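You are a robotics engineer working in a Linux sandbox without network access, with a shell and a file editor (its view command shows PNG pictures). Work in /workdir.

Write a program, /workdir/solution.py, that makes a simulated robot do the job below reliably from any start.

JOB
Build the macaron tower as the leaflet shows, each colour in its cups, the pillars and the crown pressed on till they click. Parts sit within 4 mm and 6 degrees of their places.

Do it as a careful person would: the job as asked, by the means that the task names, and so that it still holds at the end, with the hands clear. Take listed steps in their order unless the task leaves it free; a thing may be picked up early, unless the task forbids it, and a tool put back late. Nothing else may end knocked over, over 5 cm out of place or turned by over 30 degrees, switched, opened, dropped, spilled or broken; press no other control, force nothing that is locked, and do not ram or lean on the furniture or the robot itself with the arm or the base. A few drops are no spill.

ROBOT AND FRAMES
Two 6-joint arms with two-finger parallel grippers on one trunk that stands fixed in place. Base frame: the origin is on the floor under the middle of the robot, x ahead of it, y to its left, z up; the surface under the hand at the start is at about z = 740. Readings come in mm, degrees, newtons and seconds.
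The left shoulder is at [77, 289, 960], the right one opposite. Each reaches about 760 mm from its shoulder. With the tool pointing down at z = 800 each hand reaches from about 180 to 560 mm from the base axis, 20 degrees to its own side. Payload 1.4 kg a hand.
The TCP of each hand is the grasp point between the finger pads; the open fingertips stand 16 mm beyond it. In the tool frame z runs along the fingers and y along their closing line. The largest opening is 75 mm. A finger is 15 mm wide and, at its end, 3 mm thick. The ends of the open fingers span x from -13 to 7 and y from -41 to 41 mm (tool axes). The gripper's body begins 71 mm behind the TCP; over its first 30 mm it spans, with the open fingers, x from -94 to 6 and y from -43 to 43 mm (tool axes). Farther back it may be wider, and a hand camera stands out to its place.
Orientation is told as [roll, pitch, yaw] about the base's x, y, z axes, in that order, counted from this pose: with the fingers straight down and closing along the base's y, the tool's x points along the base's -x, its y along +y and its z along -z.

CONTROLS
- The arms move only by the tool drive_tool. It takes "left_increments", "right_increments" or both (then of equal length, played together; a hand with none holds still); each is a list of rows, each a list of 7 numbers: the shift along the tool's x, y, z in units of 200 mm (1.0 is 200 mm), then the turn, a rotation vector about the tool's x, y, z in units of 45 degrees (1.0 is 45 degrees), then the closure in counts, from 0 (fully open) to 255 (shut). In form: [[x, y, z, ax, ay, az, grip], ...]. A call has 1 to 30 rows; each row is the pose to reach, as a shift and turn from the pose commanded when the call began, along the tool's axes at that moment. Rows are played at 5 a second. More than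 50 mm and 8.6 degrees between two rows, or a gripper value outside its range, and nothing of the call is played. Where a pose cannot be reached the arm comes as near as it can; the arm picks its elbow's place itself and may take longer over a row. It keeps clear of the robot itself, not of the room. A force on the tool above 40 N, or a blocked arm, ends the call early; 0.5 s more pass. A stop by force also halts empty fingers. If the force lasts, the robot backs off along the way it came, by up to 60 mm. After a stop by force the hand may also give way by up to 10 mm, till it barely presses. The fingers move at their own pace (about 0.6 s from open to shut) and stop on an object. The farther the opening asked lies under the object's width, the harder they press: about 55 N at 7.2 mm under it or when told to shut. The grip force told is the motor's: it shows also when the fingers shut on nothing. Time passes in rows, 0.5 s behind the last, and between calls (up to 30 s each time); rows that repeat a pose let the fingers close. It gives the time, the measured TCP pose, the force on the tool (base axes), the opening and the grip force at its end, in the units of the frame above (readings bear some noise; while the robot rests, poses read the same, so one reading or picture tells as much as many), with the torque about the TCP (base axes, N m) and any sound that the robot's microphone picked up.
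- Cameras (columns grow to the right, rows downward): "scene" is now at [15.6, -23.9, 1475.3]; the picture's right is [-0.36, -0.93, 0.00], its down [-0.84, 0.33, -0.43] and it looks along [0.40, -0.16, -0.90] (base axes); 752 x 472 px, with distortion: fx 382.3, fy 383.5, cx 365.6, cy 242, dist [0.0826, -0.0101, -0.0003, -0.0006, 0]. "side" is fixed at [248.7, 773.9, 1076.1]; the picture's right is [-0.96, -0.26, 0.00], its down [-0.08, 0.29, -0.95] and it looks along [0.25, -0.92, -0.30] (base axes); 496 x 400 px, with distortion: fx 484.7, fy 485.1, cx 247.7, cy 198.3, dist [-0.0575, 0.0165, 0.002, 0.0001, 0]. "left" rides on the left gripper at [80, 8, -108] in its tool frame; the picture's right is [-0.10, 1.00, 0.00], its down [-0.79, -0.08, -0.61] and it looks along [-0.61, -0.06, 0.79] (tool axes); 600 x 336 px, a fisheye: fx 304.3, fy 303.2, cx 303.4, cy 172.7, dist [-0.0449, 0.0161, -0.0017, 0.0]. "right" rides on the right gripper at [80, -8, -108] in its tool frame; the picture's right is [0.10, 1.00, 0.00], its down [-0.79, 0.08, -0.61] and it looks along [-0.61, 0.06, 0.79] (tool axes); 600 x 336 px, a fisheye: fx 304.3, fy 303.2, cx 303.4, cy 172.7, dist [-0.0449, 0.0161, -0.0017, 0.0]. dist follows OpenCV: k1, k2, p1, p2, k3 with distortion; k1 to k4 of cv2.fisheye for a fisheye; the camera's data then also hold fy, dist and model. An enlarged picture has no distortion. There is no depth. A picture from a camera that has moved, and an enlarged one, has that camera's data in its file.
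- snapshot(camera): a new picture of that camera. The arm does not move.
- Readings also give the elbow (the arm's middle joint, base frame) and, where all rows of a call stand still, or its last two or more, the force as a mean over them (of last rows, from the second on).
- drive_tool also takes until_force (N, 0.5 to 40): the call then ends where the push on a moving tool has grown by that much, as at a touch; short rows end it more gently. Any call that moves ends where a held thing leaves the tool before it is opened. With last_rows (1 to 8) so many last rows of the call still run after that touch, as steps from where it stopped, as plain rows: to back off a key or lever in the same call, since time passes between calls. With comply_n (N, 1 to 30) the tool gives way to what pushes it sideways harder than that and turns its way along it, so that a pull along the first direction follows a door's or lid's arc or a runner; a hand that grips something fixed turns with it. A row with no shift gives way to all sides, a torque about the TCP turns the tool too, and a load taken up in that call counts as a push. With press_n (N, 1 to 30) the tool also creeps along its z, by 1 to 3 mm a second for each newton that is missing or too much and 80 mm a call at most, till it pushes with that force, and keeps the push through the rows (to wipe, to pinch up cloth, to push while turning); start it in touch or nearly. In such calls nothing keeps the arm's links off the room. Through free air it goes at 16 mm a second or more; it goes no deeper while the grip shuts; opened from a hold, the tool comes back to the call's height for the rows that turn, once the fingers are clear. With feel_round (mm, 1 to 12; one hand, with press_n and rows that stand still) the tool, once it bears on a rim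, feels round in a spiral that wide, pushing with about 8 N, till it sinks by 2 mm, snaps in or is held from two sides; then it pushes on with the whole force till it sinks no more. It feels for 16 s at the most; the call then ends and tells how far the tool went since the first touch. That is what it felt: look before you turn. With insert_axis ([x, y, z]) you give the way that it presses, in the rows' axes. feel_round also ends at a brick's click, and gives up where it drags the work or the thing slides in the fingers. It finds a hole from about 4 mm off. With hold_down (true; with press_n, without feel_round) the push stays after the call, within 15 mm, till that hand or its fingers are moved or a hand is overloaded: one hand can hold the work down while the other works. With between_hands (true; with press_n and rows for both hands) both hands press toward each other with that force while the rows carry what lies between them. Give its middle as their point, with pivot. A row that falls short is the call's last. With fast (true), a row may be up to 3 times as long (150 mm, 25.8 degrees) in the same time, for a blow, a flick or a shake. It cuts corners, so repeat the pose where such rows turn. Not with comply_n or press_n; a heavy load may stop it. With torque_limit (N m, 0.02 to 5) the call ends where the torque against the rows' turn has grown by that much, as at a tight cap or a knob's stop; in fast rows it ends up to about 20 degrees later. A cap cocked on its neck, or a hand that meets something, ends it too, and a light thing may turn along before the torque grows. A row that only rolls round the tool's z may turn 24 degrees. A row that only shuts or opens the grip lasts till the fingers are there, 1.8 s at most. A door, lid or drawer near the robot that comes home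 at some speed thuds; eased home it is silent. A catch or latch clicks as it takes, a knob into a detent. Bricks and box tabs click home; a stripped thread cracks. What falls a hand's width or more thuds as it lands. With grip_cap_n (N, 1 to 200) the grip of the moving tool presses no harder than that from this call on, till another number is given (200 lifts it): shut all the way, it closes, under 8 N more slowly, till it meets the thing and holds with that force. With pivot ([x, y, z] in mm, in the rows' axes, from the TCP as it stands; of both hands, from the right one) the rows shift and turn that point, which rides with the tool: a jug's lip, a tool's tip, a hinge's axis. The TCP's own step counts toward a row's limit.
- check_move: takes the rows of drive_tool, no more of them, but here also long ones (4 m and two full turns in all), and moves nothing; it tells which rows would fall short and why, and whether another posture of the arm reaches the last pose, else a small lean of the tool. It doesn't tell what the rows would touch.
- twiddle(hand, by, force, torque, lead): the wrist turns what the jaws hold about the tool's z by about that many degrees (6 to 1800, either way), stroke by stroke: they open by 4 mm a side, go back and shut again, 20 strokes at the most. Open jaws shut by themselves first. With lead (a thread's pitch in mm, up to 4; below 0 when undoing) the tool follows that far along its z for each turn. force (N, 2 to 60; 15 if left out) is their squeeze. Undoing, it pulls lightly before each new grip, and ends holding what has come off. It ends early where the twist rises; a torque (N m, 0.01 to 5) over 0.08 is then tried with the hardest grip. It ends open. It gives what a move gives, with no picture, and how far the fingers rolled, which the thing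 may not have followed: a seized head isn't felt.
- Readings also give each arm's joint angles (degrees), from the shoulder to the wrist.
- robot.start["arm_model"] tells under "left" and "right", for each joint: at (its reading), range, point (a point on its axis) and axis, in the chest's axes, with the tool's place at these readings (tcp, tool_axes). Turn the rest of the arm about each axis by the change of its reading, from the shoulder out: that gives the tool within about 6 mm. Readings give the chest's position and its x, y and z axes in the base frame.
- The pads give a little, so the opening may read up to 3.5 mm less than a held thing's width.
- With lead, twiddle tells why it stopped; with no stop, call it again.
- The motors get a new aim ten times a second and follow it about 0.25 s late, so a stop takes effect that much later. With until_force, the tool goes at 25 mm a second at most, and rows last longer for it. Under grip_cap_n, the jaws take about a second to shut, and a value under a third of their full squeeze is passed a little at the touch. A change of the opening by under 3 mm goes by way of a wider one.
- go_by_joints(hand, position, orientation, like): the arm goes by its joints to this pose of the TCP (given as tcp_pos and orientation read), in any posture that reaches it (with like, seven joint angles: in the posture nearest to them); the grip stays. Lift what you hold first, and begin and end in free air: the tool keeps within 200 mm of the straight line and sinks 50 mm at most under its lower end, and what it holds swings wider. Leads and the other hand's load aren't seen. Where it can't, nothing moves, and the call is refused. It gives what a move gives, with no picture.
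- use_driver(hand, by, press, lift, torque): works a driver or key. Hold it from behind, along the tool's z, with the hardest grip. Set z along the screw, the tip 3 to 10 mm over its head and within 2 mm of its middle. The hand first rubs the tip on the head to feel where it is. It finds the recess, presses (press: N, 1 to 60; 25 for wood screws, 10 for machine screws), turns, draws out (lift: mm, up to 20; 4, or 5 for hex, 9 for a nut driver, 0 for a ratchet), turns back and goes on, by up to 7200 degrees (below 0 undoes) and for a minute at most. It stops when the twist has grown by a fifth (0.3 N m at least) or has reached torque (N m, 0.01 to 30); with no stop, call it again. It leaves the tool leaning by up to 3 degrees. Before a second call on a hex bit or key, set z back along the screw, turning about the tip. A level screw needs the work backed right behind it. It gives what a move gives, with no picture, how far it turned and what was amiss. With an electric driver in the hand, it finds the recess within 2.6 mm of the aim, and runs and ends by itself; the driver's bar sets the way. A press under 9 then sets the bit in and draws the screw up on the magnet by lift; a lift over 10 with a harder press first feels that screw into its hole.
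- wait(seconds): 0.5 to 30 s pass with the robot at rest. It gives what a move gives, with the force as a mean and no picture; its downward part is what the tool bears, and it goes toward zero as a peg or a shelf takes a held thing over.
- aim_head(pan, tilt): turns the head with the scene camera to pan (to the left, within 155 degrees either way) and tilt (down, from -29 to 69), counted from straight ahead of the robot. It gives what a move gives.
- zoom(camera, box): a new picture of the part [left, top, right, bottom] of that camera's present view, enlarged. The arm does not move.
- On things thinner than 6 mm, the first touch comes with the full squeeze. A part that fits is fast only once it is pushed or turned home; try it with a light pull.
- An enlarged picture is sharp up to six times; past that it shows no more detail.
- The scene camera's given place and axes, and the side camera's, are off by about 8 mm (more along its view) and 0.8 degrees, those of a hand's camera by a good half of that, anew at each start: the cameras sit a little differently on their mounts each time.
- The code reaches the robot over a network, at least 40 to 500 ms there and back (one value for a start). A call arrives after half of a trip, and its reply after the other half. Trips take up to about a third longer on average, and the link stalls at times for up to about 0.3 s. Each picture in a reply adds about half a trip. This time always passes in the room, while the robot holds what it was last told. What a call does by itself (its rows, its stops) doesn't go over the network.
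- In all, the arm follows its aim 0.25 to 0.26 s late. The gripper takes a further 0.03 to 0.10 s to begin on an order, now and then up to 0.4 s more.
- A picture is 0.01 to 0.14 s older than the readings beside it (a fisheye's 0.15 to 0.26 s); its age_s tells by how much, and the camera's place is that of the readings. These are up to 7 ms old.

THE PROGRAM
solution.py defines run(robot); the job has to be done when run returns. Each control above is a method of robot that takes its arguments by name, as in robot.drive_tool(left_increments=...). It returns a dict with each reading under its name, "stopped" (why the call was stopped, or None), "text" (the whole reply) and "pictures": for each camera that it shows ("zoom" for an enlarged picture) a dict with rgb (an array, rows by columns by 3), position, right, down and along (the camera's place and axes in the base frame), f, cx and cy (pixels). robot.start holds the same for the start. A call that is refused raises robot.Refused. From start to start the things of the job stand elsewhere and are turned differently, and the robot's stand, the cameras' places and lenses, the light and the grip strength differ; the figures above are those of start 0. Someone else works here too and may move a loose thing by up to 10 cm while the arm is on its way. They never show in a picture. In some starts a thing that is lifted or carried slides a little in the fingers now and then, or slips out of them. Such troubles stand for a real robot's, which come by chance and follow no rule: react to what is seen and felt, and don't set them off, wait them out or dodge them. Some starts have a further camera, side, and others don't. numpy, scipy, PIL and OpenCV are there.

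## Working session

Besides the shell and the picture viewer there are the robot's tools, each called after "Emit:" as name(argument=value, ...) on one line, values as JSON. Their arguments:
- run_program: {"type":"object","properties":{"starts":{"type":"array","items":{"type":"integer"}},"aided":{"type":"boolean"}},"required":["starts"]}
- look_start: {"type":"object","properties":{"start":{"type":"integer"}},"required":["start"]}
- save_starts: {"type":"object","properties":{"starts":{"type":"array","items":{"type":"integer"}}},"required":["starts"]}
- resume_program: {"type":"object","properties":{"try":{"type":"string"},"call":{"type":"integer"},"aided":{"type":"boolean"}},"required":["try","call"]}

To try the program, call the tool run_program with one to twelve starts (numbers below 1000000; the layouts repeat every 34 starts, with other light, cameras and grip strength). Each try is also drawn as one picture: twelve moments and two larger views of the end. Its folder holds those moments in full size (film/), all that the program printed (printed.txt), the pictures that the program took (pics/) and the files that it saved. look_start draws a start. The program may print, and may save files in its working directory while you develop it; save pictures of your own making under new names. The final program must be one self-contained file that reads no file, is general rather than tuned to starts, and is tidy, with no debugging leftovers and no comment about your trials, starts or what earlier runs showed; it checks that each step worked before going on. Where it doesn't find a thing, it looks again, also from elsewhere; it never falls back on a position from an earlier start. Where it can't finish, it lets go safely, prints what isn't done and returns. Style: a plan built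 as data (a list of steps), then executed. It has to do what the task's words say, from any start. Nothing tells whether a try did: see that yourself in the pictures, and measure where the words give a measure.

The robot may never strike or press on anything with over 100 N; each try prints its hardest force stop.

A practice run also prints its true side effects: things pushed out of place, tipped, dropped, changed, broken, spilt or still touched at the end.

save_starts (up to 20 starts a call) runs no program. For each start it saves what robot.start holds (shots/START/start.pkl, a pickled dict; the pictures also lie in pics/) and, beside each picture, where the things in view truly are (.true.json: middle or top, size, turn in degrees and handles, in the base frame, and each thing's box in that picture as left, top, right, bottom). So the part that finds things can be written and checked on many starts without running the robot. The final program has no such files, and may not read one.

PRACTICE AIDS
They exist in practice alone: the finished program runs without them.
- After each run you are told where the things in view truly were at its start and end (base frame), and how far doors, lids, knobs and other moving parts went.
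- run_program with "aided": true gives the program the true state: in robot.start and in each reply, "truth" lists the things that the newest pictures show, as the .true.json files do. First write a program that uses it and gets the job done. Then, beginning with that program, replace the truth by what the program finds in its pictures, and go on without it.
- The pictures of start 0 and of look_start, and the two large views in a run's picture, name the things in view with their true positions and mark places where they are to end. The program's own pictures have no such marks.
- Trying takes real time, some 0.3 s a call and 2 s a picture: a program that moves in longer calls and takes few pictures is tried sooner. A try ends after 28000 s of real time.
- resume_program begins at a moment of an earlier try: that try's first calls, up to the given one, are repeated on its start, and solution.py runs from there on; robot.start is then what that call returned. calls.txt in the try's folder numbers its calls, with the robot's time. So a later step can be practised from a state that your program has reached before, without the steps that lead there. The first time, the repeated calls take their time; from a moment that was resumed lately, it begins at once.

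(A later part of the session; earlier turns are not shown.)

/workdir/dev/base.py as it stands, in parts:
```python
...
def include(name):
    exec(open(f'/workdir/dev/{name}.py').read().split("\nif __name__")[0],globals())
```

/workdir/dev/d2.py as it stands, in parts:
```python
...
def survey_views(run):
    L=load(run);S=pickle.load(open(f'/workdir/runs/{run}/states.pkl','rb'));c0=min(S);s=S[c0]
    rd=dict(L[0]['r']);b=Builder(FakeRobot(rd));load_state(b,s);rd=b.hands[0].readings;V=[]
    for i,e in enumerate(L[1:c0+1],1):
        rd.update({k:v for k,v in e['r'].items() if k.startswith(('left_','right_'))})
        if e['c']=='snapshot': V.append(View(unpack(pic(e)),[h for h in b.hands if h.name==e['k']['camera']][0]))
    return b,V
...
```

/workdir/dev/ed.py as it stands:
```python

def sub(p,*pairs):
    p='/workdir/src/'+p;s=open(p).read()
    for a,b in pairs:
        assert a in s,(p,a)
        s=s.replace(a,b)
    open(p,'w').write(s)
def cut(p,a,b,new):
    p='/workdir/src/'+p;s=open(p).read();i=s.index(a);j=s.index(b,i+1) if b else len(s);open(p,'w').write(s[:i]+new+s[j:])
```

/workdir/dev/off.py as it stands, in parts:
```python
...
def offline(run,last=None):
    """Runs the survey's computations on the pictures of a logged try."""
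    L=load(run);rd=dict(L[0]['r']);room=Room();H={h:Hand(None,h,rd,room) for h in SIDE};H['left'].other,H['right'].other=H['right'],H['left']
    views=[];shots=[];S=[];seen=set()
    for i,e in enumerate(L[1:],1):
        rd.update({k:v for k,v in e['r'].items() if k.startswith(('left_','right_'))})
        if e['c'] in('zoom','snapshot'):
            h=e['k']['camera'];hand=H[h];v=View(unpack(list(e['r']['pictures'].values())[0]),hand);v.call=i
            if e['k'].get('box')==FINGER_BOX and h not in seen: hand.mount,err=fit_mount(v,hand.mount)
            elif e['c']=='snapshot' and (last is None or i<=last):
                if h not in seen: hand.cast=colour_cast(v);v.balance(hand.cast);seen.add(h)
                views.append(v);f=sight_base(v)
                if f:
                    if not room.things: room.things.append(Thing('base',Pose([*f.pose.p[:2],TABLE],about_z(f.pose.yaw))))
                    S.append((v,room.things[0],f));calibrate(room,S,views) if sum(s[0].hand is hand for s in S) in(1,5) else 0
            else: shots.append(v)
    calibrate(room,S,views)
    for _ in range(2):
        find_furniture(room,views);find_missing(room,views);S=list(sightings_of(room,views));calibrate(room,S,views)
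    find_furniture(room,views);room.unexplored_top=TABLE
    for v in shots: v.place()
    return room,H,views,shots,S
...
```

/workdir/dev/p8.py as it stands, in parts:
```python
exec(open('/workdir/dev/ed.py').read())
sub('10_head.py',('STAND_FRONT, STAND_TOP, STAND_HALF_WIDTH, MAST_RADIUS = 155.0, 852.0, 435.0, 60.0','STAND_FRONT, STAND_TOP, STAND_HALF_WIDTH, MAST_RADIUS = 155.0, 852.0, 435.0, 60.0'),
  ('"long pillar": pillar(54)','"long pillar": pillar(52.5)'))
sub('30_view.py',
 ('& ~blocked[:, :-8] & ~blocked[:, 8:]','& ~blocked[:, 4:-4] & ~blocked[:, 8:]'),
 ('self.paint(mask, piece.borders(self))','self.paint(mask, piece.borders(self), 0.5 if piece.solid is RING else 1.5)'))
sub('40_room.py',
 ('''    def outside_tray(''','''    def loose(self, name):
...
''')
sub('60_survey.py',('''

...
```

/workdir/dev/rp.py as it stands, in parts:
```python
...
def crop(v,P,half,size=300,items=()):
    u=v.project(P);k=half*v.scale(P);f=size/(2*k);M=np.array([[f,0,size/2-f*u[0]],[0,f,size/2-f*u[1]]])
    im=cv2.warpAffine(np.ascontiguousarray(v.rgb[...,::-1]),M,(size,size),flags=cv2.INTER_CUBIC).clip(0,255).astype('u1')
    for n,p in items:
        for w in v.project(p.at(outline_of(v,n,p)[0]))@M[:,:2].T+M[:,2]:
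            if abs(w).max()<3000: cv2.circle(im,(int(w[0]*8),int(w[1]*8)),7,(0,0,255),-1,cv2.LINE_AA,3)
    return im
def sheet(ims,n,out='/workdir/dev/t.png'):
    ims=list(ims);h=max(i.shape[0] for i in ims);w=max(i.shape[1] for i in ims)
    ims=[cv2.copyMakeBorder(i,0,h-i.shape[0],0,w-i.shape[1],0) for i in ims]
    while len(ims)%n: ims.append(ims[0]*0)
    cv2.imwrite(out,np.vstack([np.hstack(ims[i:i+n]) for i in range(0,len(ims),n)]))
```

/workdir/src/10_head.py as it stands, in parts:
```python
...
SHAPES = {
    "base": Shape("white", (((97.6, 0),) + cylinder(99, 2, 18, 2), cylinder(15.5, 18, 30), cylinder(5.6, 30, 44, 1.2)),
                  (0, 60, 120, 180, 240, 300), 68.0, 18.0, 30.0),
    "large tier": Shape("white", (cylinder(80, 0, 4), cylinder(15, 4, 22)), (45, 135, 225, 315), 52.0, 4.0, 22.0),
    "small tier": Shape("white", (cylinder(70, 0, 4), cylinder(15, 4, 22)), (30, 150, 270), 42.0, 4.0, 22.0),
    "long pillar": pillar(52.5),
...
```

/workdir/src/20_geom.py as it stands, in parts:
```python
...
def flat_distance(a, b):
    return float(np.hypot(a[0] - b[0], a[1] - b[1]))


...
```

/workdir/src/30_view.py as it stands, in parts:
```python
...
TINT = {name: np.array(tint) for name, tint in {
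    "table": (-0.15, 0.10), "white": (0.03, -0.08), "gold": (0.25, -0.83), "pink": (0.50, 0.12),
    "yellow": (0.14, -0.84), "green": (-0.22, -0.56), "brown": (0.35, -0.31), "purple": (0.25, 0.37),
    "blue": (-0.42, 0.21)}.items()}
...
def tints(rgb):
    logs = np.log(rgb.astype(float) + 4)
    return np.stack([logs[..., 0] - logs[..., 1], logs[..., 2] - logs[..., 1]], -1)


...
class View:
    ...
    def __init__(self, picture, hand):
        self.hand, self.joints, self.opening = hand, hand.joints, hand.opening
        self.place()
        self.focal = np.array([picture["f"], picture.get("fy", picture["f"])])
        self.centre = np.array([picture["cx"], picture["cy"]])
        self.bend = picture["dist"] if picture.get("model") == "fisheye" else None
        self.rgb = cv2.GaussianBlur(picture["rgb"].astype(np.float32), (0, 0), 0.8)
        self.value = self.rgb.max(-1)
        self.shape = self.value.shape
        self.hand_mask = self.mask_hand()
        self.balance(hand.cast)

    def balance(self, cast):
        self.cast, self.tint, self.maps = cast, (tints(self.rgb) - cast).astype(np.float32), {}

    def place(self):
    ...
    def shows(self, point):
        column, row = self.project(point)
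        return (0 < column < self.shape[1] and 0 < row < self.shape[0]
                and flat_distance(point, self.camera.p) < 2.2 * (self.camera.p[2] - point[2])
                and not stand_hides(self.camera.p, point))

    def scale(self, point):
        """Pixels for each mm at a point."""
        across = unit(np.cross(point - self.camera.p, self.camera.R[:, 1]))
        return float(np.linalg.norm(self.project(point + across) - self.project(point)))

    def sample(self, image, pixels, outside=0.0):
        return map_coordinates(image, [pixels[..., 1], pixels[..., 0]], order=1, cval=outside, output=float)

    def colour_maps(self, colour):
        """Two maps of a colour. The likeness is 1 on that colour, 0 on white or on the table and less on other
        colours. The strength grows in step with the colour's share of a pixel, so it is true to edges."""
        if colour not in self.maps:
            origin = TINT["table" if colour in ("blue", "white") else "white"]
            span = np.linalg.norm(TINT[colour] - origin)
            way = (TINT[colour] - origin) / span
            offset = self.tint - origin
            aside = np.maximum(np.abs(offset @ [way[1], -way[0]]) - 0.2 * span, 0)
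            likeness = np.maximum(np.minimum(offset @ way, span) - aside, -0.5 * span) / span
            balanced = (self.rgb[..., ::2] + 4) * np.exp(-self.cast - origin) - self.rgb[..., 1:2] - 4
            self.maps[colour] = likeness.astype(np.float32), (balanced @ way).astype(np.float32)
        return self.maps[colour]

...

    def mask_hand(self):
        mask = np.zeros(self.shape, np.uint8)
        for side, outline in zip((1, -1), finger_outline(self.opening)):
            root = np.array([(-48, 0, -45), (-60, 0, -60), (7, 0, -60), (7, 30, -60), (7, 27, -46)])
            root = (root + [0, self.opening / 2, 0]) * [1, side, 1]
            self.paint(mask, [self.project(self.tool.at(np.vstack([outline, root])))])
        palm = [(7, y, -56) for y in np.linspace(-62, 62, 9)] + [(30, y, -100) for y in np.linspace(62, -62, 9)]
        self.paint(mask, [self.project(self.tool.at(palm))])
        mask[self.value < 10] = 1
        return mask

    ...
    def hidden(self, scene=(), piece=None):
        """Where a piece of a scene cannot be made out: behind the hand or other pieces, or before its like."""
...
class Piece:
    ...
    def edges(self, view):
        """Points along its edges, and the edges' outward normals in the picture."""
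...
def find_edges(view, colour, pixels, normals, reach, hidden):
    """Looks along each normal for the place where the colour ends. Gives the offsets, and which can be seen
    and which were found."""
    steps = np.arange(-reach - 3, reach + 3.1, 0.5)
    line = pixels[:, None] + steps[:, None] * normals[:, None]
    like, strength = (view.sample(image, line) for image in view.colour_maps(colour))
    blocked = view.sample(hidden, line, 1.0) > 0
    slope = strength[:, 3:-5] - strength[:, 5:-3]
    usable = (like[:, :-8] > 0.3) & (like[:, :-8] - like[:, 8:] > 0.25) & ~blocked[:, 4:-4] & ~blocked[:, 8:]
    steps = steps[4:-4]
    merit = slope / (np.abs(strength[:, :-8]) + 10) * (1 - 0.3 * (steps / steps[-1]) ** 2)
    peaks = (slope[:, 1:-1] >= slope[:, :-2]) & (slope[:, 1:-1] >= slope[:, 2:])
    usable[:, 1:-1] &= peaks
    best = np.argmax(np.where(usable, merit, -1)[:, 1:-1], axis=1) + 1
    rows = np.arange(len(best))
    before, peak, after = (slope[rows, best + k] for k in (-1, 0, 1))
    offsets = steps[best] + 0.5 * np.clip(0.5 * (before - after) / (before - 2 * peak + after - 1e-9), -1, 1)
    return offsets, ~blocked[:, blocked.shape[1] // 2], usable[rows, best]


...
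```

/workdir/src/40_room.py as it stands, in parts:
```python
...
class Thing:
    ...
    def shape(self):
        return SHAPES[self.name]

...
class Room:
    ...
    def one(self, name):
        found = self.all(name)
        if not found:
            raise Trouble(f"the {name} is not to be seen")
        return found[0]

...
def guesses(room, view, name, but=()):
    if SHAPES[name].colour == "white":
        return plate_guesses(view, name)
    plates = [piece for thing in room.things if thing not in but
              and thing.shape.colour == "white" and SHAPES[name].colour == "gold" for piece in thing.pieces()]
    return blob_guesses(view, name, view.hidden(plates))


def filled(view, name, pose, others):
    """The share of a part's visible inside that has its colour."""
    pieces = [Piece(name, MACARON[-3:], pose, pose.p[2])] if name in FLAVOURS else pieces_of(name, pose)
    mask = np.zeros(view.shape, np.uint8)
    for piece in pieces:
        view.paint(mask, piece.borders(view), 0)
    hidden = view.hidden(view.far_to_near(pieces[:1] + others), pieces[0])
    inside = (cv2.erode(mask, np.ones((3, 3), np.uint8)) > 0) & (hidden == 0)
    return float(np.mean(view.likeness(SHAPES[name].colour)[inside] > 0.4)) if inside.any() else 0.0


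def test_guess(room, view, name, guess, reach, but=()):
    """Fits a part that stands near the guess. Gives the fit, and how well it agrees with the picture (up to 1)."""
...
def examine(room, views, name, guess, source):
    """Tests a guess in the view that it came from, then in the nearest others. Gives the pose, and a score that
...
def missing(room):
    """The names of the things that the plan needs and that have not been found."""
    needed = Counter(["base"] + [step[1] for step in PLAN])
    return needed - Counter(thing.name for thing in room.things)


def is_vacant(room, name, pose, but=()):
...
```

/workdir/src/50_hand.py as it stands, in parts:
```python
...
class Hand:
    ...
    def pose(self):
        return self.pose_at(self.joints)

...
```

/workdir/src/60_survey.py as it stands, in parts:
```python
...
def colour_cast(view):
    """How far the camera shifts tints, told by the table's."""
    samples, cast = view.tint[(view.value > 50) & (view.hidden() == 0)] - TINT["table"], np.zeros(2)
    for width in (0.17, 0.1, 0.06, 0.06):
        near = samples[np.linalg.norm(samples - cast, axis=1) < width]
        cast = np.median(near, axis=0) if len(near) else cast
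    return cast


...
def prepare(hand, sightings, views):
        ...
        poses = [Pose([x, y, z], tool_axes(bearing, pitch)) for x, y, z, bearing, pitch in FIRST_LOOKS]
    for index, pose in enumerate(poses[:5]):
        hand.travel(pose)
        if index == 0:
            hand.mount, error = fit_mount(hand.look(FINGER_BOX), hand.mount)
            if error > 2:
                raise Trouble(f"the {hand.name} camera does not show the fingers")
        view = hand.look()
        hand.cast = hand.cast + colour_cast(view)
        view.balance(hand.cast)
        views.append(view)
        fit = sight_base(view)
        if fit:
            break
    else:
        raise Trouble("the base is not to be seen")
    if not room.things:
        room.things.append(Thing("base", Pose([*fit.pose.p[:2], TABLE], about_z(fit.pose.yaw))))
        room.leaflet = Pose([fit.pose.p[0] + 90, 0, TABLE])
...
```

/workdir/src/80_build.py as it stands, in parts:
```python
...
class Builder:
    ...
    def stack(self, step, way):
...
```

Emit:
run_program(starts=[3,4,5,6,7,11,12,16,17,21,23,24])

```text
start 3: the program ran to its end; ended at 94 s after 47 calls; force stops 0; side effects: none; picture: runs/021_start3/film.png
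truly, at the start (base frame, mm): tower base middle [322.0, -184.0, 762.0], turned 133.0 degrees; large tier middle [305.0, -577.0, 751.0], turned -50.0 degrees; small tier middle [566.0, -597.0, 751.0], turned 27.0 degrees; pink display macaron middle [233.0, 259.0, 753.0], turned -158.0 degrees; yellow display macaron middle [236.0, 169.0, 757.0], turned 76.0 degrees; pink display macaron middle [390.0, 154.0, 757.0], turned -98.0 degrees; yellow display macaron middle [251.0, 28.0, 757.0], turned -90.0 degrees; pink display macaron middle [616.0, 163.0, 753.0], turned 94.0 degrees; yellow display macaron middle [402.0, 23.0, 757.0], turned -141.0 degrees; green display macaron middle [547.0, 257.0, 753.0], turned -37.0 degrees; brown display macaron middle [312.0, 276.0, 753.0], turned 134.0 degrees; green display macaron middle [640.0, 19.0, 753.0], turned 154.0 degrees; brown display macaron middle [499.0, 29.0, 757.0], turned 159.0 degrees; purple display macaron middle [251.0, 95.0, 757.0], turned -90.0 degrees; purple display macaron middle [314.0, 169.0, 757.0], turned 129.0 degrees; purple display macaron middle [534.0, 104.0, 757.0], turned -56.0 degrees
truly, at the end (base frame, mm): tower base middle [322.0, -184.0, 762.0], turned 133.0 degrees; large tier middle [305.0, -577.0, 751.0], turned -50.0 degrees; small tier middle [566.0, -597.0, 751.0], turned 27.0 degrees; pink display macaron middle [233.0, 259.0, 753.0], turned -158.0 degrees; yellow display macaron middle [236.0, 169.0, 757.0], turned 76.0 degrees; pink display macaron middle [390.0, 154.0, 757.0], turned -98.0 degrees; yellow display macaron middle [251.0, 28.0, 757.0], turned -90.0 degrees; pink display macaron middle [616.0, 163.0, 753.0], turned 94.0 degrees; yellow display macaron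 middle [402.0, 23.0, 757.0], turned -141.0 degrees; green display macaron middle [547.0, 257.0, 753.0], turned -37.0 degrees; brown display macaron middle [312.0, 276.0, 753.0], turned 134.0 degrees; green display macaron middle [640.0, 19.0, 753.0], turned 154.0 degrees; brown display macaron middle [499.0, 29.0, 757.0], turned 159.0 degrees; purple display macaron middle [251.0, 95.0, 757.0], turned -90.0 degrees; purple display macaron middle [314.0, 169.0, 757.0], turned 129.0 degrees; purple display macaron middle [534.0, 104.0, 757.0], turned -56.0 degrees
EXC StopIteration("missing {'short pillar': 1}")
calls 48 wall 874 in robot 130

start 4: the program ran to its end; ended at 94 s after 46 calls; force stops 0; side effects: none; picture: runs/021_start4/film.png
truly, at the start (base frame, mm): tower base middle [466.0, -200.0, 762.0], turned -96.0 degrees; large tier middle [387.0, -632.0, 751.0], turned -101.0 degrees; small tier middle [645.0, -597.0, 751.0], turned -105.0 degrees; pink display macaron middle [351.0, 162.0, 757.0], turned -90.0 degrees; yellow display macaron middle [356.0, 84.0, 757.0], turned -165.0 degrees; pink display macaron middle [589.0, 164.0, 757.0], turned -93.0 degrees; yellow display macaron middle [305.0, 259.0, 753.0], turned 121.0 degrees; pink display macaron middle [527.0, -48.0, 753.0], turned -156.0 degrees; yellow display macaron middle [626.0, 28.0, 757.0], turned 32.0 degrees; green display macaron middle [723.0, 71.0, 753.0], turned 137.0 degrees; brown display macaron middle [538.0, 277.0, 753.0], turned 49.0 degrees; green display macaron middle [648.0, 259.0, 753.0], turned 34.0 degrees; brown display macaron middle [457.0, 235.0, 753.0], turned -101.0 degrees; purple display macaron middle [557.0, 48.0, 757.0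], turned 18.0 degrees; purple display macaron middle [302.0, -75.0, 753.0], turned 103.0 degrees; purple display macaron middle [397.0, -46.0, 753.0], turned 118.0 degrees
truly, at the end (base frame, mm): tower base middle [466.0, -200.0, 762.0], turned -96.0 degrees; large tier middle [387.0, -632.0, 751.0], turned -101.0 degrees; small tier middle [645.0, -597.0, 751.0], turned -105.0 degrees; pink display macaron middle [351.0, 162.0, 757.0], turned -90.0 degrees; yellow display macaron middle [356.0, 84.0, 757.0], turned -165.0 degrees; pink display macaron middle [589.0, 164.0, 757.0], turned -93.0 degrees; yellow display macaron middle [305.0, 259.0, 753.0], turned 121.0 degrees; pink display macaron middle [527.0, -48.0, 753.0], turned -156.0 degrees; yellow display macaron middle [626.0, 28.0, 757.0], turned 32.0 degrees; green display macaron middle [723.0, 71.0, 753.0], turned 137.0 degrees; brown display macaron middle [538.0, 277.0, 753.0], turned 49.0 degrees; green display macaron middle [648.0, 259.0, 753.0], turned 34.0 degrees; brown display macaron middle [457.0, 235.0, 753.0], turned -101.0 degrees; purple display macaron middle [557.0, 48.0, 757.0], turned 18.0 degrees; purple display macaron middle [302.0, -75.0, 753.0], turned 103.0 degrees; purple display macaron middle [397.0, -46.0, 753.0], turned 118.0 degrees
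EXC StopIteration('missing {}')
calls 47 wall 872 in robot 176

start 5: the simulator could not run this start; take another

start 6: the program ran to its end; ended at 82 s after 47 calls; force stops 0; side effects: none; picture: runs/021_start6/film.png
truly, at the start (base frame, mm): tower base middle [510.0, -113.0, 762.0], turned -84.0 degrees; large tier middle [410.0, -415.0, 751.0], turned -180.0 degrees; small tier middle [631.0, -488.0, 751.0], turned 126.0 degrees; pink display macaron middle [690.0, 209.0, 757.0], turned 126.0 degrees; yellow display macaron middle [342.0, -238.0, 753.0], turned -136.0 degrees; pink display macaron middle [494.0, 247.0, 757.0], turned 57.0 degrees; yellow display macaron middle [476.0, 38.0, 753.0], turned 161.0 degrees; pink display macaron middle [598.0, 226.0, 757.0], turned 123.0 degrees; yellow display macaron middle [492.0, 354.0, 753.0], turned -152.0 degrees; green display macaron middle [692.0, 106.0, 757.0], turned -52.0 degrees; brown display macaron middle [771.0, 125.0, 753.0], turned -111.0 degrees; green display macaron middle [603.0, 327.0, 753.0], turned -23.0 degrees; brown display macaron middle [387.0, 365.0, 753.0], turned -70.0 degrees; purple display macaron middle [415.0, 157.0, 757.0], turned 154.0 degrees; purple display macaron middle [354.0, -109.0, 753.0], turned -133.0 degrees; purple display macaron middle [626.0, 140.0, 757.0], turned 17.0 degrees
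truly, at the end (base frame, mm): tower base middle [510.0, -113.0, 762.0], turned -84.0 degrees; large tier middle [410.0, -415.0, 751.0], turned -180.0 degrees; small tier middle [631.0, -488.0, 751.0], turned 126.0 degrees; pink display macaron middle [690.0, 209.0, 757.0], turned 126.0 degrees; yellow display macaron middle [342.0, -238.0, 753.0], turned -136.0 degrees; pink display macaron middle [494.0, 247.0, 757.0], turned 57.0 degrees; yellow display macaron middle [476.0, 38.0, 753.0], turned 161.0 degrees; pink display macaron middle [598.0, 226.0, 757.0], turned 123.0 degrees; yellow display macaron middle [492.0, 354.0, 753.0], turned -152.0 degrees; green display macaron middle [692.0, 106.0, 757.0], turned -52.0 degrees; brown display macaron middle [771.0, 125.0, 753.0], turned -111.0 degrees; green display macaron middle [603.0, 327.0, 753.0], turned -23.0 degrees; brown display macaron middle [387.0, 365.0, 753.0], turned -70.0 degrees; purple display macaron middle [415.0, 157.0, 757.0], turned 154.0 degrees; purple display macaron middle [354.0, -109.0, 753.0], turned -133.0 degrees; purple display macaron middle [626.0, 140.0, 757.0], turned 17.0 degrees
EXC StopIteration("missing {'brown': 1}")
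calls 48 wall 875 in robot 124

start 7: the simulator could not run this start; take another

start 11: the program ran to its end; ended at 85 s after 45 calls; force stops 0; side effects: none; picture: runs/021_start11/film.png
truly, at the start (base frame, mm): tower base middle [484.0, -179.0, 762.0], turned -91.0 degrees; large tier middle [439.0, -603.0, 751.0], turned -91.0 degrees; small tier middle [719.0, -622.0, 751.0], turned 35.0 degrees; pink display macaron middle [387.0, 185.0, 757.0], turned 55.0 degrees; yellow display macaron middle [495.0, 5.0, 757.0], turned 0.0 degrees; pink display macaron middle [335.0, 63.0, 755.0], turned 168.0 degrees; yellow display macaron middle [404.0, 98.0, 757.0], turned -82.0 degrees; pink display macaron middle [600.0, 28.0, 757.0], turned 38.0 degrees; yellow display macaron middle [586.0, 257.0, 753.0], turned 13.0 degrees; green display macaron middle [542.0, 98.0, 757.0], turned 22.0 degrees; brown display macaron middle [778.0, 177.0, 753.0], turned -12.0 degrees; green display macaron middle [753.0, 109.0, 753.0], turned -120.0 degrees; brown display macaron middle [666.0, 30.0, 757.0], turned 99.0 degrees; purple display macaron middle [417.0, 265.0, 753.0], turned -153.0 degrees; purple display macaron middle [499.0, 267.0, 753.0], turned -155.0 degrees; purple display macaron middle [604.0, 116.0, 757.0], turned 0.0 degrees
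truly, at the end (base frame, mm): tower base middle [484.0, -179.0, 762.0], turned -91.0 degrees; large tier middle [439.0, -603.0, 751.0], turned -91.0 degrees; small tier middle [719.0, -622.0, 751.0], turned 35.0 degrees; pink display macaron middle [387.0, 185.0, 757.0], turned 55.0 degrees; yellow display macaron middle [495.0, 5.0, 757.0], turned 0.0 degrees; pink display macaron middle [335.0, 63.0, 755.0], turned 168.0 degrees; yellow display macaron middle [404.0, 98.0, 757.0], turned -82.0 degrees; pink display macaron middle [600.0, 28.0, 757.0], turned 38.0 degrees; yellow display macaron middle [586.0, 257.0, 753.0], turned 13.0 degrees; green display macaron middle [542.0, 98.0, 757.0], turned 22.0 degrees; brown display macaron middle [778.0, 177.0, 753.0], turned -12.0 degrees; green display macaron middle [753.0, 109.0, 753.0], turned -120.0 degrees; brown display macaron middle [666.0, 30.0, 757.0], turned 99.0 degrees; purple display macaron middle [417.0, 265.0, 753.0], turned -153.0 degrees; purple display macaron middle [499.0, 267.0, 753.0], turned -155.0 degrees; purple display macaron middle [604.0, 116.0, 757.0], turned 0.0 degrees
EXC StopIteration('missing {}')
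calls 46 wall 891 in robot 121

start 12: the program ran to its end; ended at 87 s after 44 calls; force stops 0; side effects: none; picture: runs/021_start12/film.png
truly, at the start (base frame, mm): tower base middle [460.0, -255.0, 762.0], turned -90.0 degrees; large tier middle [406.0, -595.0, 751.0], turned -100.0 degrees; small tier middle [683.0, -663.0, 751.0], turned 79.0 degrees; pink display macaron middle [457.0, 21.0, 757.0], turned 13.0 degrees; yellow display macaron middle [732.0, 106.0, 753.0], turned -17.0 degrees; pink display macaron middle [509.0, 207.0, 753.0], turned 72.0 degrees; yellow display macaron middle [605.0, 58.0, 757.0], turned 155.0 degrees; pink display macaron middle [398.0, 234.0, 753.0], turned 133.0 degrees; yellow display macaron middle [375.0, 116.0, 757.0], turned -179.0 degrees; green display macaron middle [320.0, -112.0, 753.0], turned 109.0 degrees; brown display macaron middle [481.0, -112.0, 753.0], turned 166.0 degrees; green display macaron middle [463.0, 121.0, 757.0], turned 93.0 degrees; brown display macaron middle [301.0, -206.0, 753.0], turned 162.0 degrees; purple display macaron middle [616.0, -29.0, 757.0], turned 37.0 degrees; purple display macaron middle [555.0, -116.0, 753.0], turned -11.0 degrees; purple display macaron middle [532.0, 72.0, 757.0], turned -96.0 degrees
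truly, at the end (base frame, mm): tower base middle [460.0, -255.0, 762.0], turned -90.0 degrees; large tier middle [406.0, -595.0, 751.0], turned -100.0 degrees; small tier middle [683.0, -663.0, 751.0], turned 79.0 degrees; pink display macaron middle [457.0, 21.0, 757.0], turned 13.0 degrees; yellow display macaron middle [732.0, 106.0, 753.0], turned -17.0 degrees; pink display macaron middle [509.0, 207.0, 753.0], turned 72.0 degrees; yellow display macaron middle [605.0, 58.0, 757.0], turned 155.0 degrees; pink display macaron middle [398.0, 234.0, 753.0], turned 133.0 degrees; yellow display macaron middle [375.0, 116.0, 757.0], turned -179.0 degrees; green display macaron middle [320.0, -112.0, 753.0], turned 109.0 degrees; brown display macaron middle [481.0, -112.0, 753.0], turned 166.0 degrees; green display macaron middle [463.0, 121.0, 757.0], turned 93.0 degrees; brown display macaron middle [301.0, -206.0, 753.0], turned 162.0 degrees; purple display macaron middle [616.0, -29.0, 757.0], turned 37.0 degrees; purple display macaron middle [555.0, -116.0, 753.0], turned -11.0 degrees; purple display macaron middle [532.0, 72.0, 757.0], turned -96.0 degrees
EXC StopIteration("missing {'small tier': 1}")
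calls 45 wall 880 in robot 118

start 16: the simulator could not run this start; take another

start 17: the program ran to its end; ended at 89 s after 44 calls; force stops 0; side effects: none; picture: runs/021_start17/film.png
truly, at the start (base frame, mm): tower base middle [460.0, -255.0, 762.0], turned -90.0 degrees; large tier middle [448.0, -611.0, 751.0], turned -87.0 degrees; small tier middle [666.0, -650.0, 751.0], turned -118.0 degrees; pink display macaron middle [513.0, 109.0, 757.0], turned 161.0 degrees; yellow display macaron middle [456.0, 207.0, 753.0], turned -8.0 degrees; pink display macaron middle [489.0, 4.0, 757.0], turned -42.0 degrees; yellow display macaron middle [339.0, 135.0, 757.0], turned 124.0 degrees; pink display macaron middle [721.0, -47.0, 753.0], turned -49.0 degrees; yellow display macaron middle [718.0, 143.0, 753.0], turned 83.0 degrees; green display macaron middle [379.0, -35.0, 757.0], turned 149.0 degrees; brown display macaron middle [391.0, 203.0, 753.0], turned 92.0 degrees; green display macaron middle [532.0, 236.0, 753.0], turned -107.0 degrees; brown display macaron middle [305.0, 238.0, 753.0], turned -98.0 degrees; purple display macaron middle [610.0, -34.0, 757.0], turned -75.0 degrees; purple display macaron middle [637.0, 110.0, 757.0], turned -9.0 degrees; purple display macaron middle [313.0, -126.0, 753.0], turned 111.0 degrees
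truly, at the end (base frame, mm): tower base middle [460.0, -255.0, 762.0], turned -90.0 degrees; large tier middle [448.0, -611.0, 751.0], turned -87.0 degrees; small tier middle [666.0, -650.0, 751.0], turned -118.0 degrees; pink display macaron middle [513.0, 109.0, 757.0], turned 161.0 degrees; yellow display macaron middle [456.0, 207.0, 753.0], turned -8.0 degrees; pink display macaron middle [489.0, 4.0, 757.0], turned -42.0 degrees; yellow display macaron middle [339.0, 135.0, 757.0], turned 124.0 degrees; pink display macaron middle [721.0, -47.0, 753.0], turned -49.0 degrees; yellow display macaron middle [718.0, 143.0, 753.0], turned 83.0 degrees; green display macaron middle [379.0, -35.0, 757.0], turned 149.0 degrees; brown display macaron middle [391.0, 203.0, 753.0], turned 92.0 degrees; green display macaron middle [532.0, 236.0, 753.0], turned -107.0 degrees; brown display macaron middle [305.0, 238.0, 753.0], turned -98.0 degrees; purple display macaron middle [610.0, -34.0, 757.0], turned -75.0 degrees; purple display macaron middle [637.0, 110.0, 757.0], turned -9.0 degrees; purple display macaron middle [313.0, -126.0, 753.0], turned 111.0 degrees
EXC StopIteration('missing {}')
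calls 45 wall 878 in robot 128

start 21: the simulator could not run this start; take another

start 23: the simulator could not run this start; take another

start 24: the simulator could not run this start; take another
```

```bash
cd /workdir; ls runs/021_start5 runs/021_start21 2>&1 | head -20; cat runs/021_start5/printed.txt 2>/dev/null| tail -3; nproc; free -g | head -2; cat > dev/d6.py <<'E'
exec(open('/workdir/dev/off.py').read())
import cProfile,pstats
pr=cProfile.Profile();pr.enable();room,H,views,shots,S=offline(sys.argv[1]);pr.disable()
pstats.Stats(pr).sort_stats('cumtime').print_stats(22)
print(missing(room))
E
time python dev/d6.py 021_start4 | cut -c1-130 | tail -32
```

```text
runs/021_start21:
notes.txt
pics
printed.txt
solution.py
views.pkl

runs/021_start5:
notes.txt
pics
printed.txt
solution.py
views.pkl
2
               total        used        free      shared  buff/cache   available
Mem:               3           0           3           0           0           3
         12588482 function calls (12587722 primitive calls) in 22.584 seconds

   Ordered by: cumulative time
   List reduced from 526 to 22 due to restriction <22>

   ncalls  tottime  percall  cumtime  percall filename:lineno(function)
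        1    0.002    0.002   22.591   22.591 <string>:3(offline)
     1239    0.008    0.000   15.411    0.012 <string>:574(fit_part)
     1239    0.629    0.001   15.365    0.012 <string>:545(fit_outline)
     4802    0.228    0.000   11.687    0.002 <string>:517(trace_edges)
        2    0.004    0.002   10.922    5.461 <string>:882(find_missing)
      411    0.012    0.000    9.123    0.022 <string>:846(examine)
      817    0.010    0.000    8.901    0.011 <string>:836(test_guess)
      230    0.003    0.000    6.093    0.026 <string>:1241(sightings_of)
      405    0.005    0.000    6.072    0.015 <string>:901(sight)
    12316    0.240    0.000    4.500    0.000 <string>:408(hidden)
    11638    0.994    0.000    3.322    0.000 <string>:497(find_edges)
   101489    1.500    0.000    3.295    0.000 <string>:328(project)
    11638    0.043    0.000    3.198    0.000 <string>:453(edges)
   107734    0.371    0.000    2.971    0.000 <string>:391(paint)
    11638    0.285    0.000    2.804    0.000 <string>:478(silhouette)
        3    0.001    0.000    1.877    0.626 <string>:764(find_furniture)
      570    0.004    0.000    1.758    0.003 <string>:888(<genexpr>)
    36591    0.034    0.000    1.752    0.000 <string>:360(sample)
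        7    0.038    0.005    1.656    0.237 <string>:1251(calibrate)
      287    1.519    0.005    1.519    0.005 {filter2D}
       19    0.001    0.000    1.478    0.078 <string>:1233(sight_base)


Counter()
real	0m23.256s
user	0m23.907s
sys	0m0.259s
```

```bash
cd /workdir; tail -2 runs/021_start5/notes.txt; ls runs/021_start5/pics | wc -l; cat > dev/x.py <<'E'
exec(open('/workdir/dev/ed.py').read())
sub('30_view.py',('''        self.value = self.rgb.max(-1)
        self.shape = self.value.shape
        self.hand_mask = self.mask_hand()
        self.balance(hand.cast)

    def balance(self, cast):
        self.cast, self.tint, self.maps = cast, (tints(self.rgb) - cast).astype(np.float32), {}
''','''        self.shape = self.rgb.shape[:2]
        self.hand_mask = self.mask_hand()

    @property
    def value(self):
        return self.rgb.max(-1)
'''),('logs = np.log(rgb.astype(float) + 4)','logs = np.log(rgb + 4)'),
('''    like, strength = (view.sample(image, line) for image in view.colour_maps(colour))
''','''    like, strength = view.measure(colour, np.stack([view.sample(view.rgb[..., k], line) for k in range(3)], -1))
'''))
cut('30_view.py','    def colour_maps','    def mask_hand','''    def measure(self, colour, rgb):
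        """Two measures of a colour. The likeness is 1 on that colour, 0 on white or on the table and less on other
        colours. The strength grows in step with the colour's share of a pixel, so it is true to edges."""
        origin = TINT["table" if colour in ("blue", "white") else "white"]
        span = np.linalg.norm(TINT[colour] - origin)
        way, origin = (TINT[colour] - origin) / span, origin + self.hand.cast
        offset = tints(rgb) - origin
        aside = np.maximum(np.abs(offset @ [way[1], -way[0]]) - 0.2 * span, 0)
        likeness = np.maximum(np.minimum(offset @ way, span) - aside, -0.5 * span) / span
        return likeness, ((rgb[..., ::2] + 4) * np.exp(-origin) - rgb[..., 1:2] - 4) @ way

    def likeness(self, colour):
        return self.measure(colour, self.rgb)[0].astype(np.float32)

''')
sub('40_room.py',('view.likeness(SHAPES[name].colour)[inside] > 0.4','view.measure(SHAPES[name].colour, view.rgb[inside])[0] > 0.4'))
sub('60_survey.py',('view.tint[(view.value > 50) & (view.hidden() == 0)] - TINT["table"], np.zeros(2)','tints(view.rgb[(view.value > 50) & (view.hand_mask == 0)]) - TINT["table"], view.hand.cast'),
('''        hand.cast = hand.cast + colour_cast(view)
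        view.balance(hand.cast)
''','''        hand.cast = colour_cast(view)
'''))
s=open('/workdir/dev/off.py').read().replace('v.balance(hand.cast);','');open('/workdir/dev/off.py','w').write(s)
E
python dev/x.py; cat > dev/d7.py <<'E'
exec(open('/workdir/dev/base.py').read());include('d2')
ims=[]
for run,P in (('021_start3',None),('021_start6',[771,125,753]),('021_start12',[683,-663,751])):
    b,V=survey_views(run)
    if P is None:
        print([(t.name,t.pose.p) for t in b.room.things if t.shape.colour=='gold']);P=b.room.one('long pillar').pose.p
    P=np.array(P,float);V=sorted((v for v in V if v.shows(P)),key=lambda v:np.linalg.norm(v.camera.p-P))[:6]
    ims+=[crop(v,P,130,250,[(t.name,t.pose) for t in b.room.things if flat_distance(t.pose.p,P)<200]) for v in V]+[np.zeros((250,250,3),'u1')]*(6-len(V))
sheet(ims,6)
E
python dev/d7.py;  /usr/bin/env time -v python dev/d6.py 021_start4 2>&1 | grep -E "Maximum res|Elapsed|Counter"
```

```text
50
[('crown', array([ 332.63, -371.02,  739.99])), ('long pillar', array([ 262.53, -370.18,  740.  ]))]
```

View /workdir/dev/t.png

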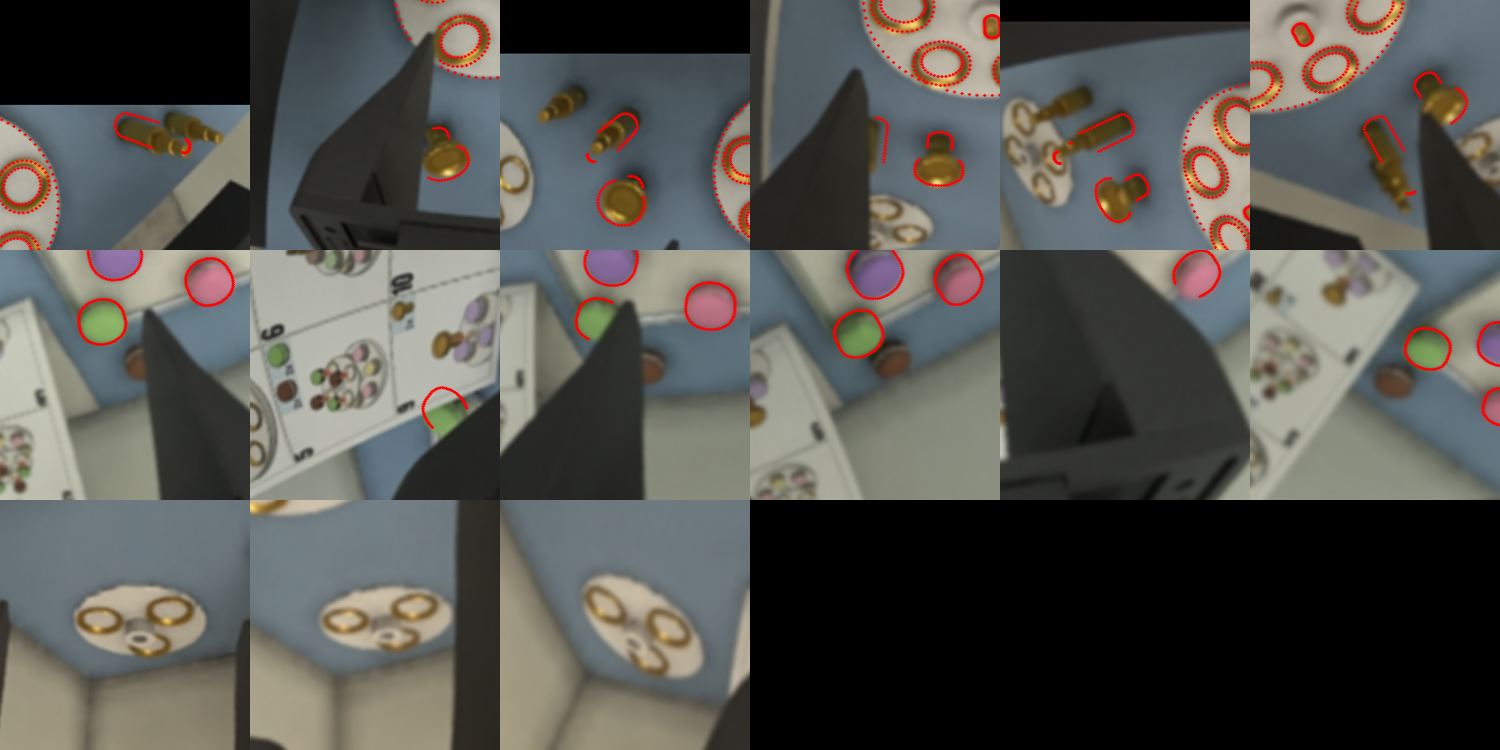

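```bash
cd /workdir; cat > dev/d8.py <<'E'
exec(open('/workdir/dev/base.py').read());include('d2')
for run,name,P in (('021_start3','short pillar',[245,-430,740]),('021_start6','brown',[771,125,740]),('021_start12','small tier',[683,-663,740])):
    b,V=survey_views(run);room=b.room;print(run,name,room.table.p,room.table_half,room.leaflet.p)
    for k,v in enumerate(V):
        for g in guesses(room,v,name):
            if flat_distance(g.p,P)<70:
                f,q=test_guess(room,v,name,g,9.0);print(' ',k,'scale %.2f'%v.scale(g.p),g.p,'vacant',is_vacant(room,name,g),'->',f.pose.p,'share %.2f seen %.2f n %d q %.2f'%(f.share,f.seen,f.count,q),examine(room,V,name,g,v)[1])
E
python dev/d8.py
```

```text
021_start3 short pillar [ 413.35 -196.53  740.  ] [275.74 544.4 ] [ 483. -260.  740.]
  0 scale 0.73 [ 259.28 -370.08  740.  ] vacant False -> [ 259.28 -370.08  740.  ] share 0.00 seen 0.00 n 0 q 0.00 -1.0
  0 scale 0.72 [ 264.61 -377.27  740.  ] vacant False -> [ 264.61 -377.27  740.  ] share 0.00 seen 0.00 n 0 q 0.00 -1.0
  0 scale 0.70 [ 225.07 -417.71  740.  ] vacant True -> [ 227.08 -423.06  739.81] share 0.70 seen 0.26 n 26 q 0.61 -1.0
  0 scale 0.69 [ 228.61 -427.38  740.  ] vacant True -> [ 227.18 -423.19  739.5 ] share 0.68 seen 0.26 n 26 q 0.59 -1.0
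  1 scale 0.79 [ 251.12 -374.28  740.  ] vacant False -> [ 251.12 -374.28  740.  ] share 0.00 seen 0.00 n 0 q 0.00 -1.0
  1 scale 0.76 [ 238.35 -384.37  740.  ] vacant True -> [ 238.35 -384.37  740.  ] share 0.00 seen 0.13 n 0 q 0.00 -1.0
  1 scale 0.73 [ 235.86 -417.81  740.  ] vacant True -> [ 229.08 -423.45  739.61] share 0.86 seen 0.24 n 30 q 0.80 -1.0
  1 scale 0.70 [ 222.06 -430.85  740.  ] vacant True -> [ 227.39 -425.11  738.13] share 0.94 seen 0.24 n 33 q 0.88 -1.0
  10 scale 0.46 [ 250.48 -367.98  740.  ] vacant False -> [ 243.07 -374.56  741.57] share 0.32 seen 0.19 n 9 q 0.23 -1.0
  10 scale 0.44 [ 237.32 -411.11  740.  ] vacant True -> [ 231.47 -409.77  739.85] share 0.78 seen 0.19 n 21 q 0.72 -1.0
  12 scale 0.47 [ 247.65 -383.81  740.  ] vacant True -> [ 247.65 -383.81  740.  ] share 0.00 seen 0.17 n 0 q 0.00 -1.0
  12 scale 0.45 [ 237.78 -410.91  740.  ] vacant True -> [ 230.46 -419.36  741.19] share 0.79 seen 0.17 n 19 q 0.72 -1.0
  13 scale 0.56 [ 253.92 -365.63  740.  ] vacant False -> [ 253.92 -365.63  740.  ] share 0.00 seen 0.02 n 0 q 0.00 -1.0
  14 scale 0.51 [ 260.71 -380.51  740.  ] vacant False -> [ 260.71 -380.51  740.  ] share 0.00 seen 0.00 n 0 q 0.00 -1.0
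  14 scale 0.48 [ 268.94 -408.99  740.  ] vacant True -> [ 268.94 -408.99  740.  ] share 0.00 seen 0.00 n 0 q 0.00 -1.0
  14 scale 0.47 [ 230.55 -439.9   740.  ] vacant True -> [ 228.76 -433.01  738.98] share 0.86 seen 0.25 n 31 q 0.76 -1.0
  16 scale 0.44 [ 254.45 -375.4   740.  ] vacant False -> [ 254.45 -375.4   740.  ] share 0.00 seen 0.06 n 0 q 0.00 -1.0
  16 scale 0.42 [ 257.06 -407.28  740.  ] vacant True -> [ 257.06 -407.28  740.  ] share 0.00 seen 0.02 n 0 q 0.00 -1.0
  16 scale 0.42 [ 222.9  -406.69  740.  ] vacant True -> [ 223.65 -426.13  741.6 ] share 1.00 seen 0.23 n 33 q 0.89 -1.0
  16 scale 0.41 [ 223.71 -440.35  740.  ] vacant True -> [ 223.6  -432.28  738.76] share 1.00 seen 0.22 n 31 q 0.89 -1.0
021_start6 brown [569.42 -85.76 740.  ] [274.12 544.43] [ 651. -137.  740.]
  5 scale 0.44 [757.75 144.42 740.  ] vacant True -> [752.19 144.74 738.58] share 0.86 seen 0.58 n 36 q 0.85 -1.0
  9 scale 0.55 [759.18 147.31 740.  ] vacant True -> [754.18 145.64 738.44] share 0.63 seen 0.72 n 33 q 0.63 0.0352360113104141
  13 scale 0.44 [761.86 143.72 740.  ] vacant True -> [758.33 141.77 739.04] share 0.71 seen 0.86 n 44 q 0.69 0.02860572521474303
021_start12 small tier [ 531.93 -240.11  740.  ] [270.27 548.95] [ 612. -299.  740.]
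  8 scale 0.62 [ 698.54 -653.75  740.29] vacant True -> [ 698.7  -654.01  740.58] share 0.96 seen 0.84 n 231 q 0.96 0.44557954804697397
  8 scale 0.62 [ 698.88 -653.93  740.06] vacant True -> [ 698.72 -654.04  740.58] share 0.97 seen 0.85 n 234 q 0.97 0.4484009413346386
```

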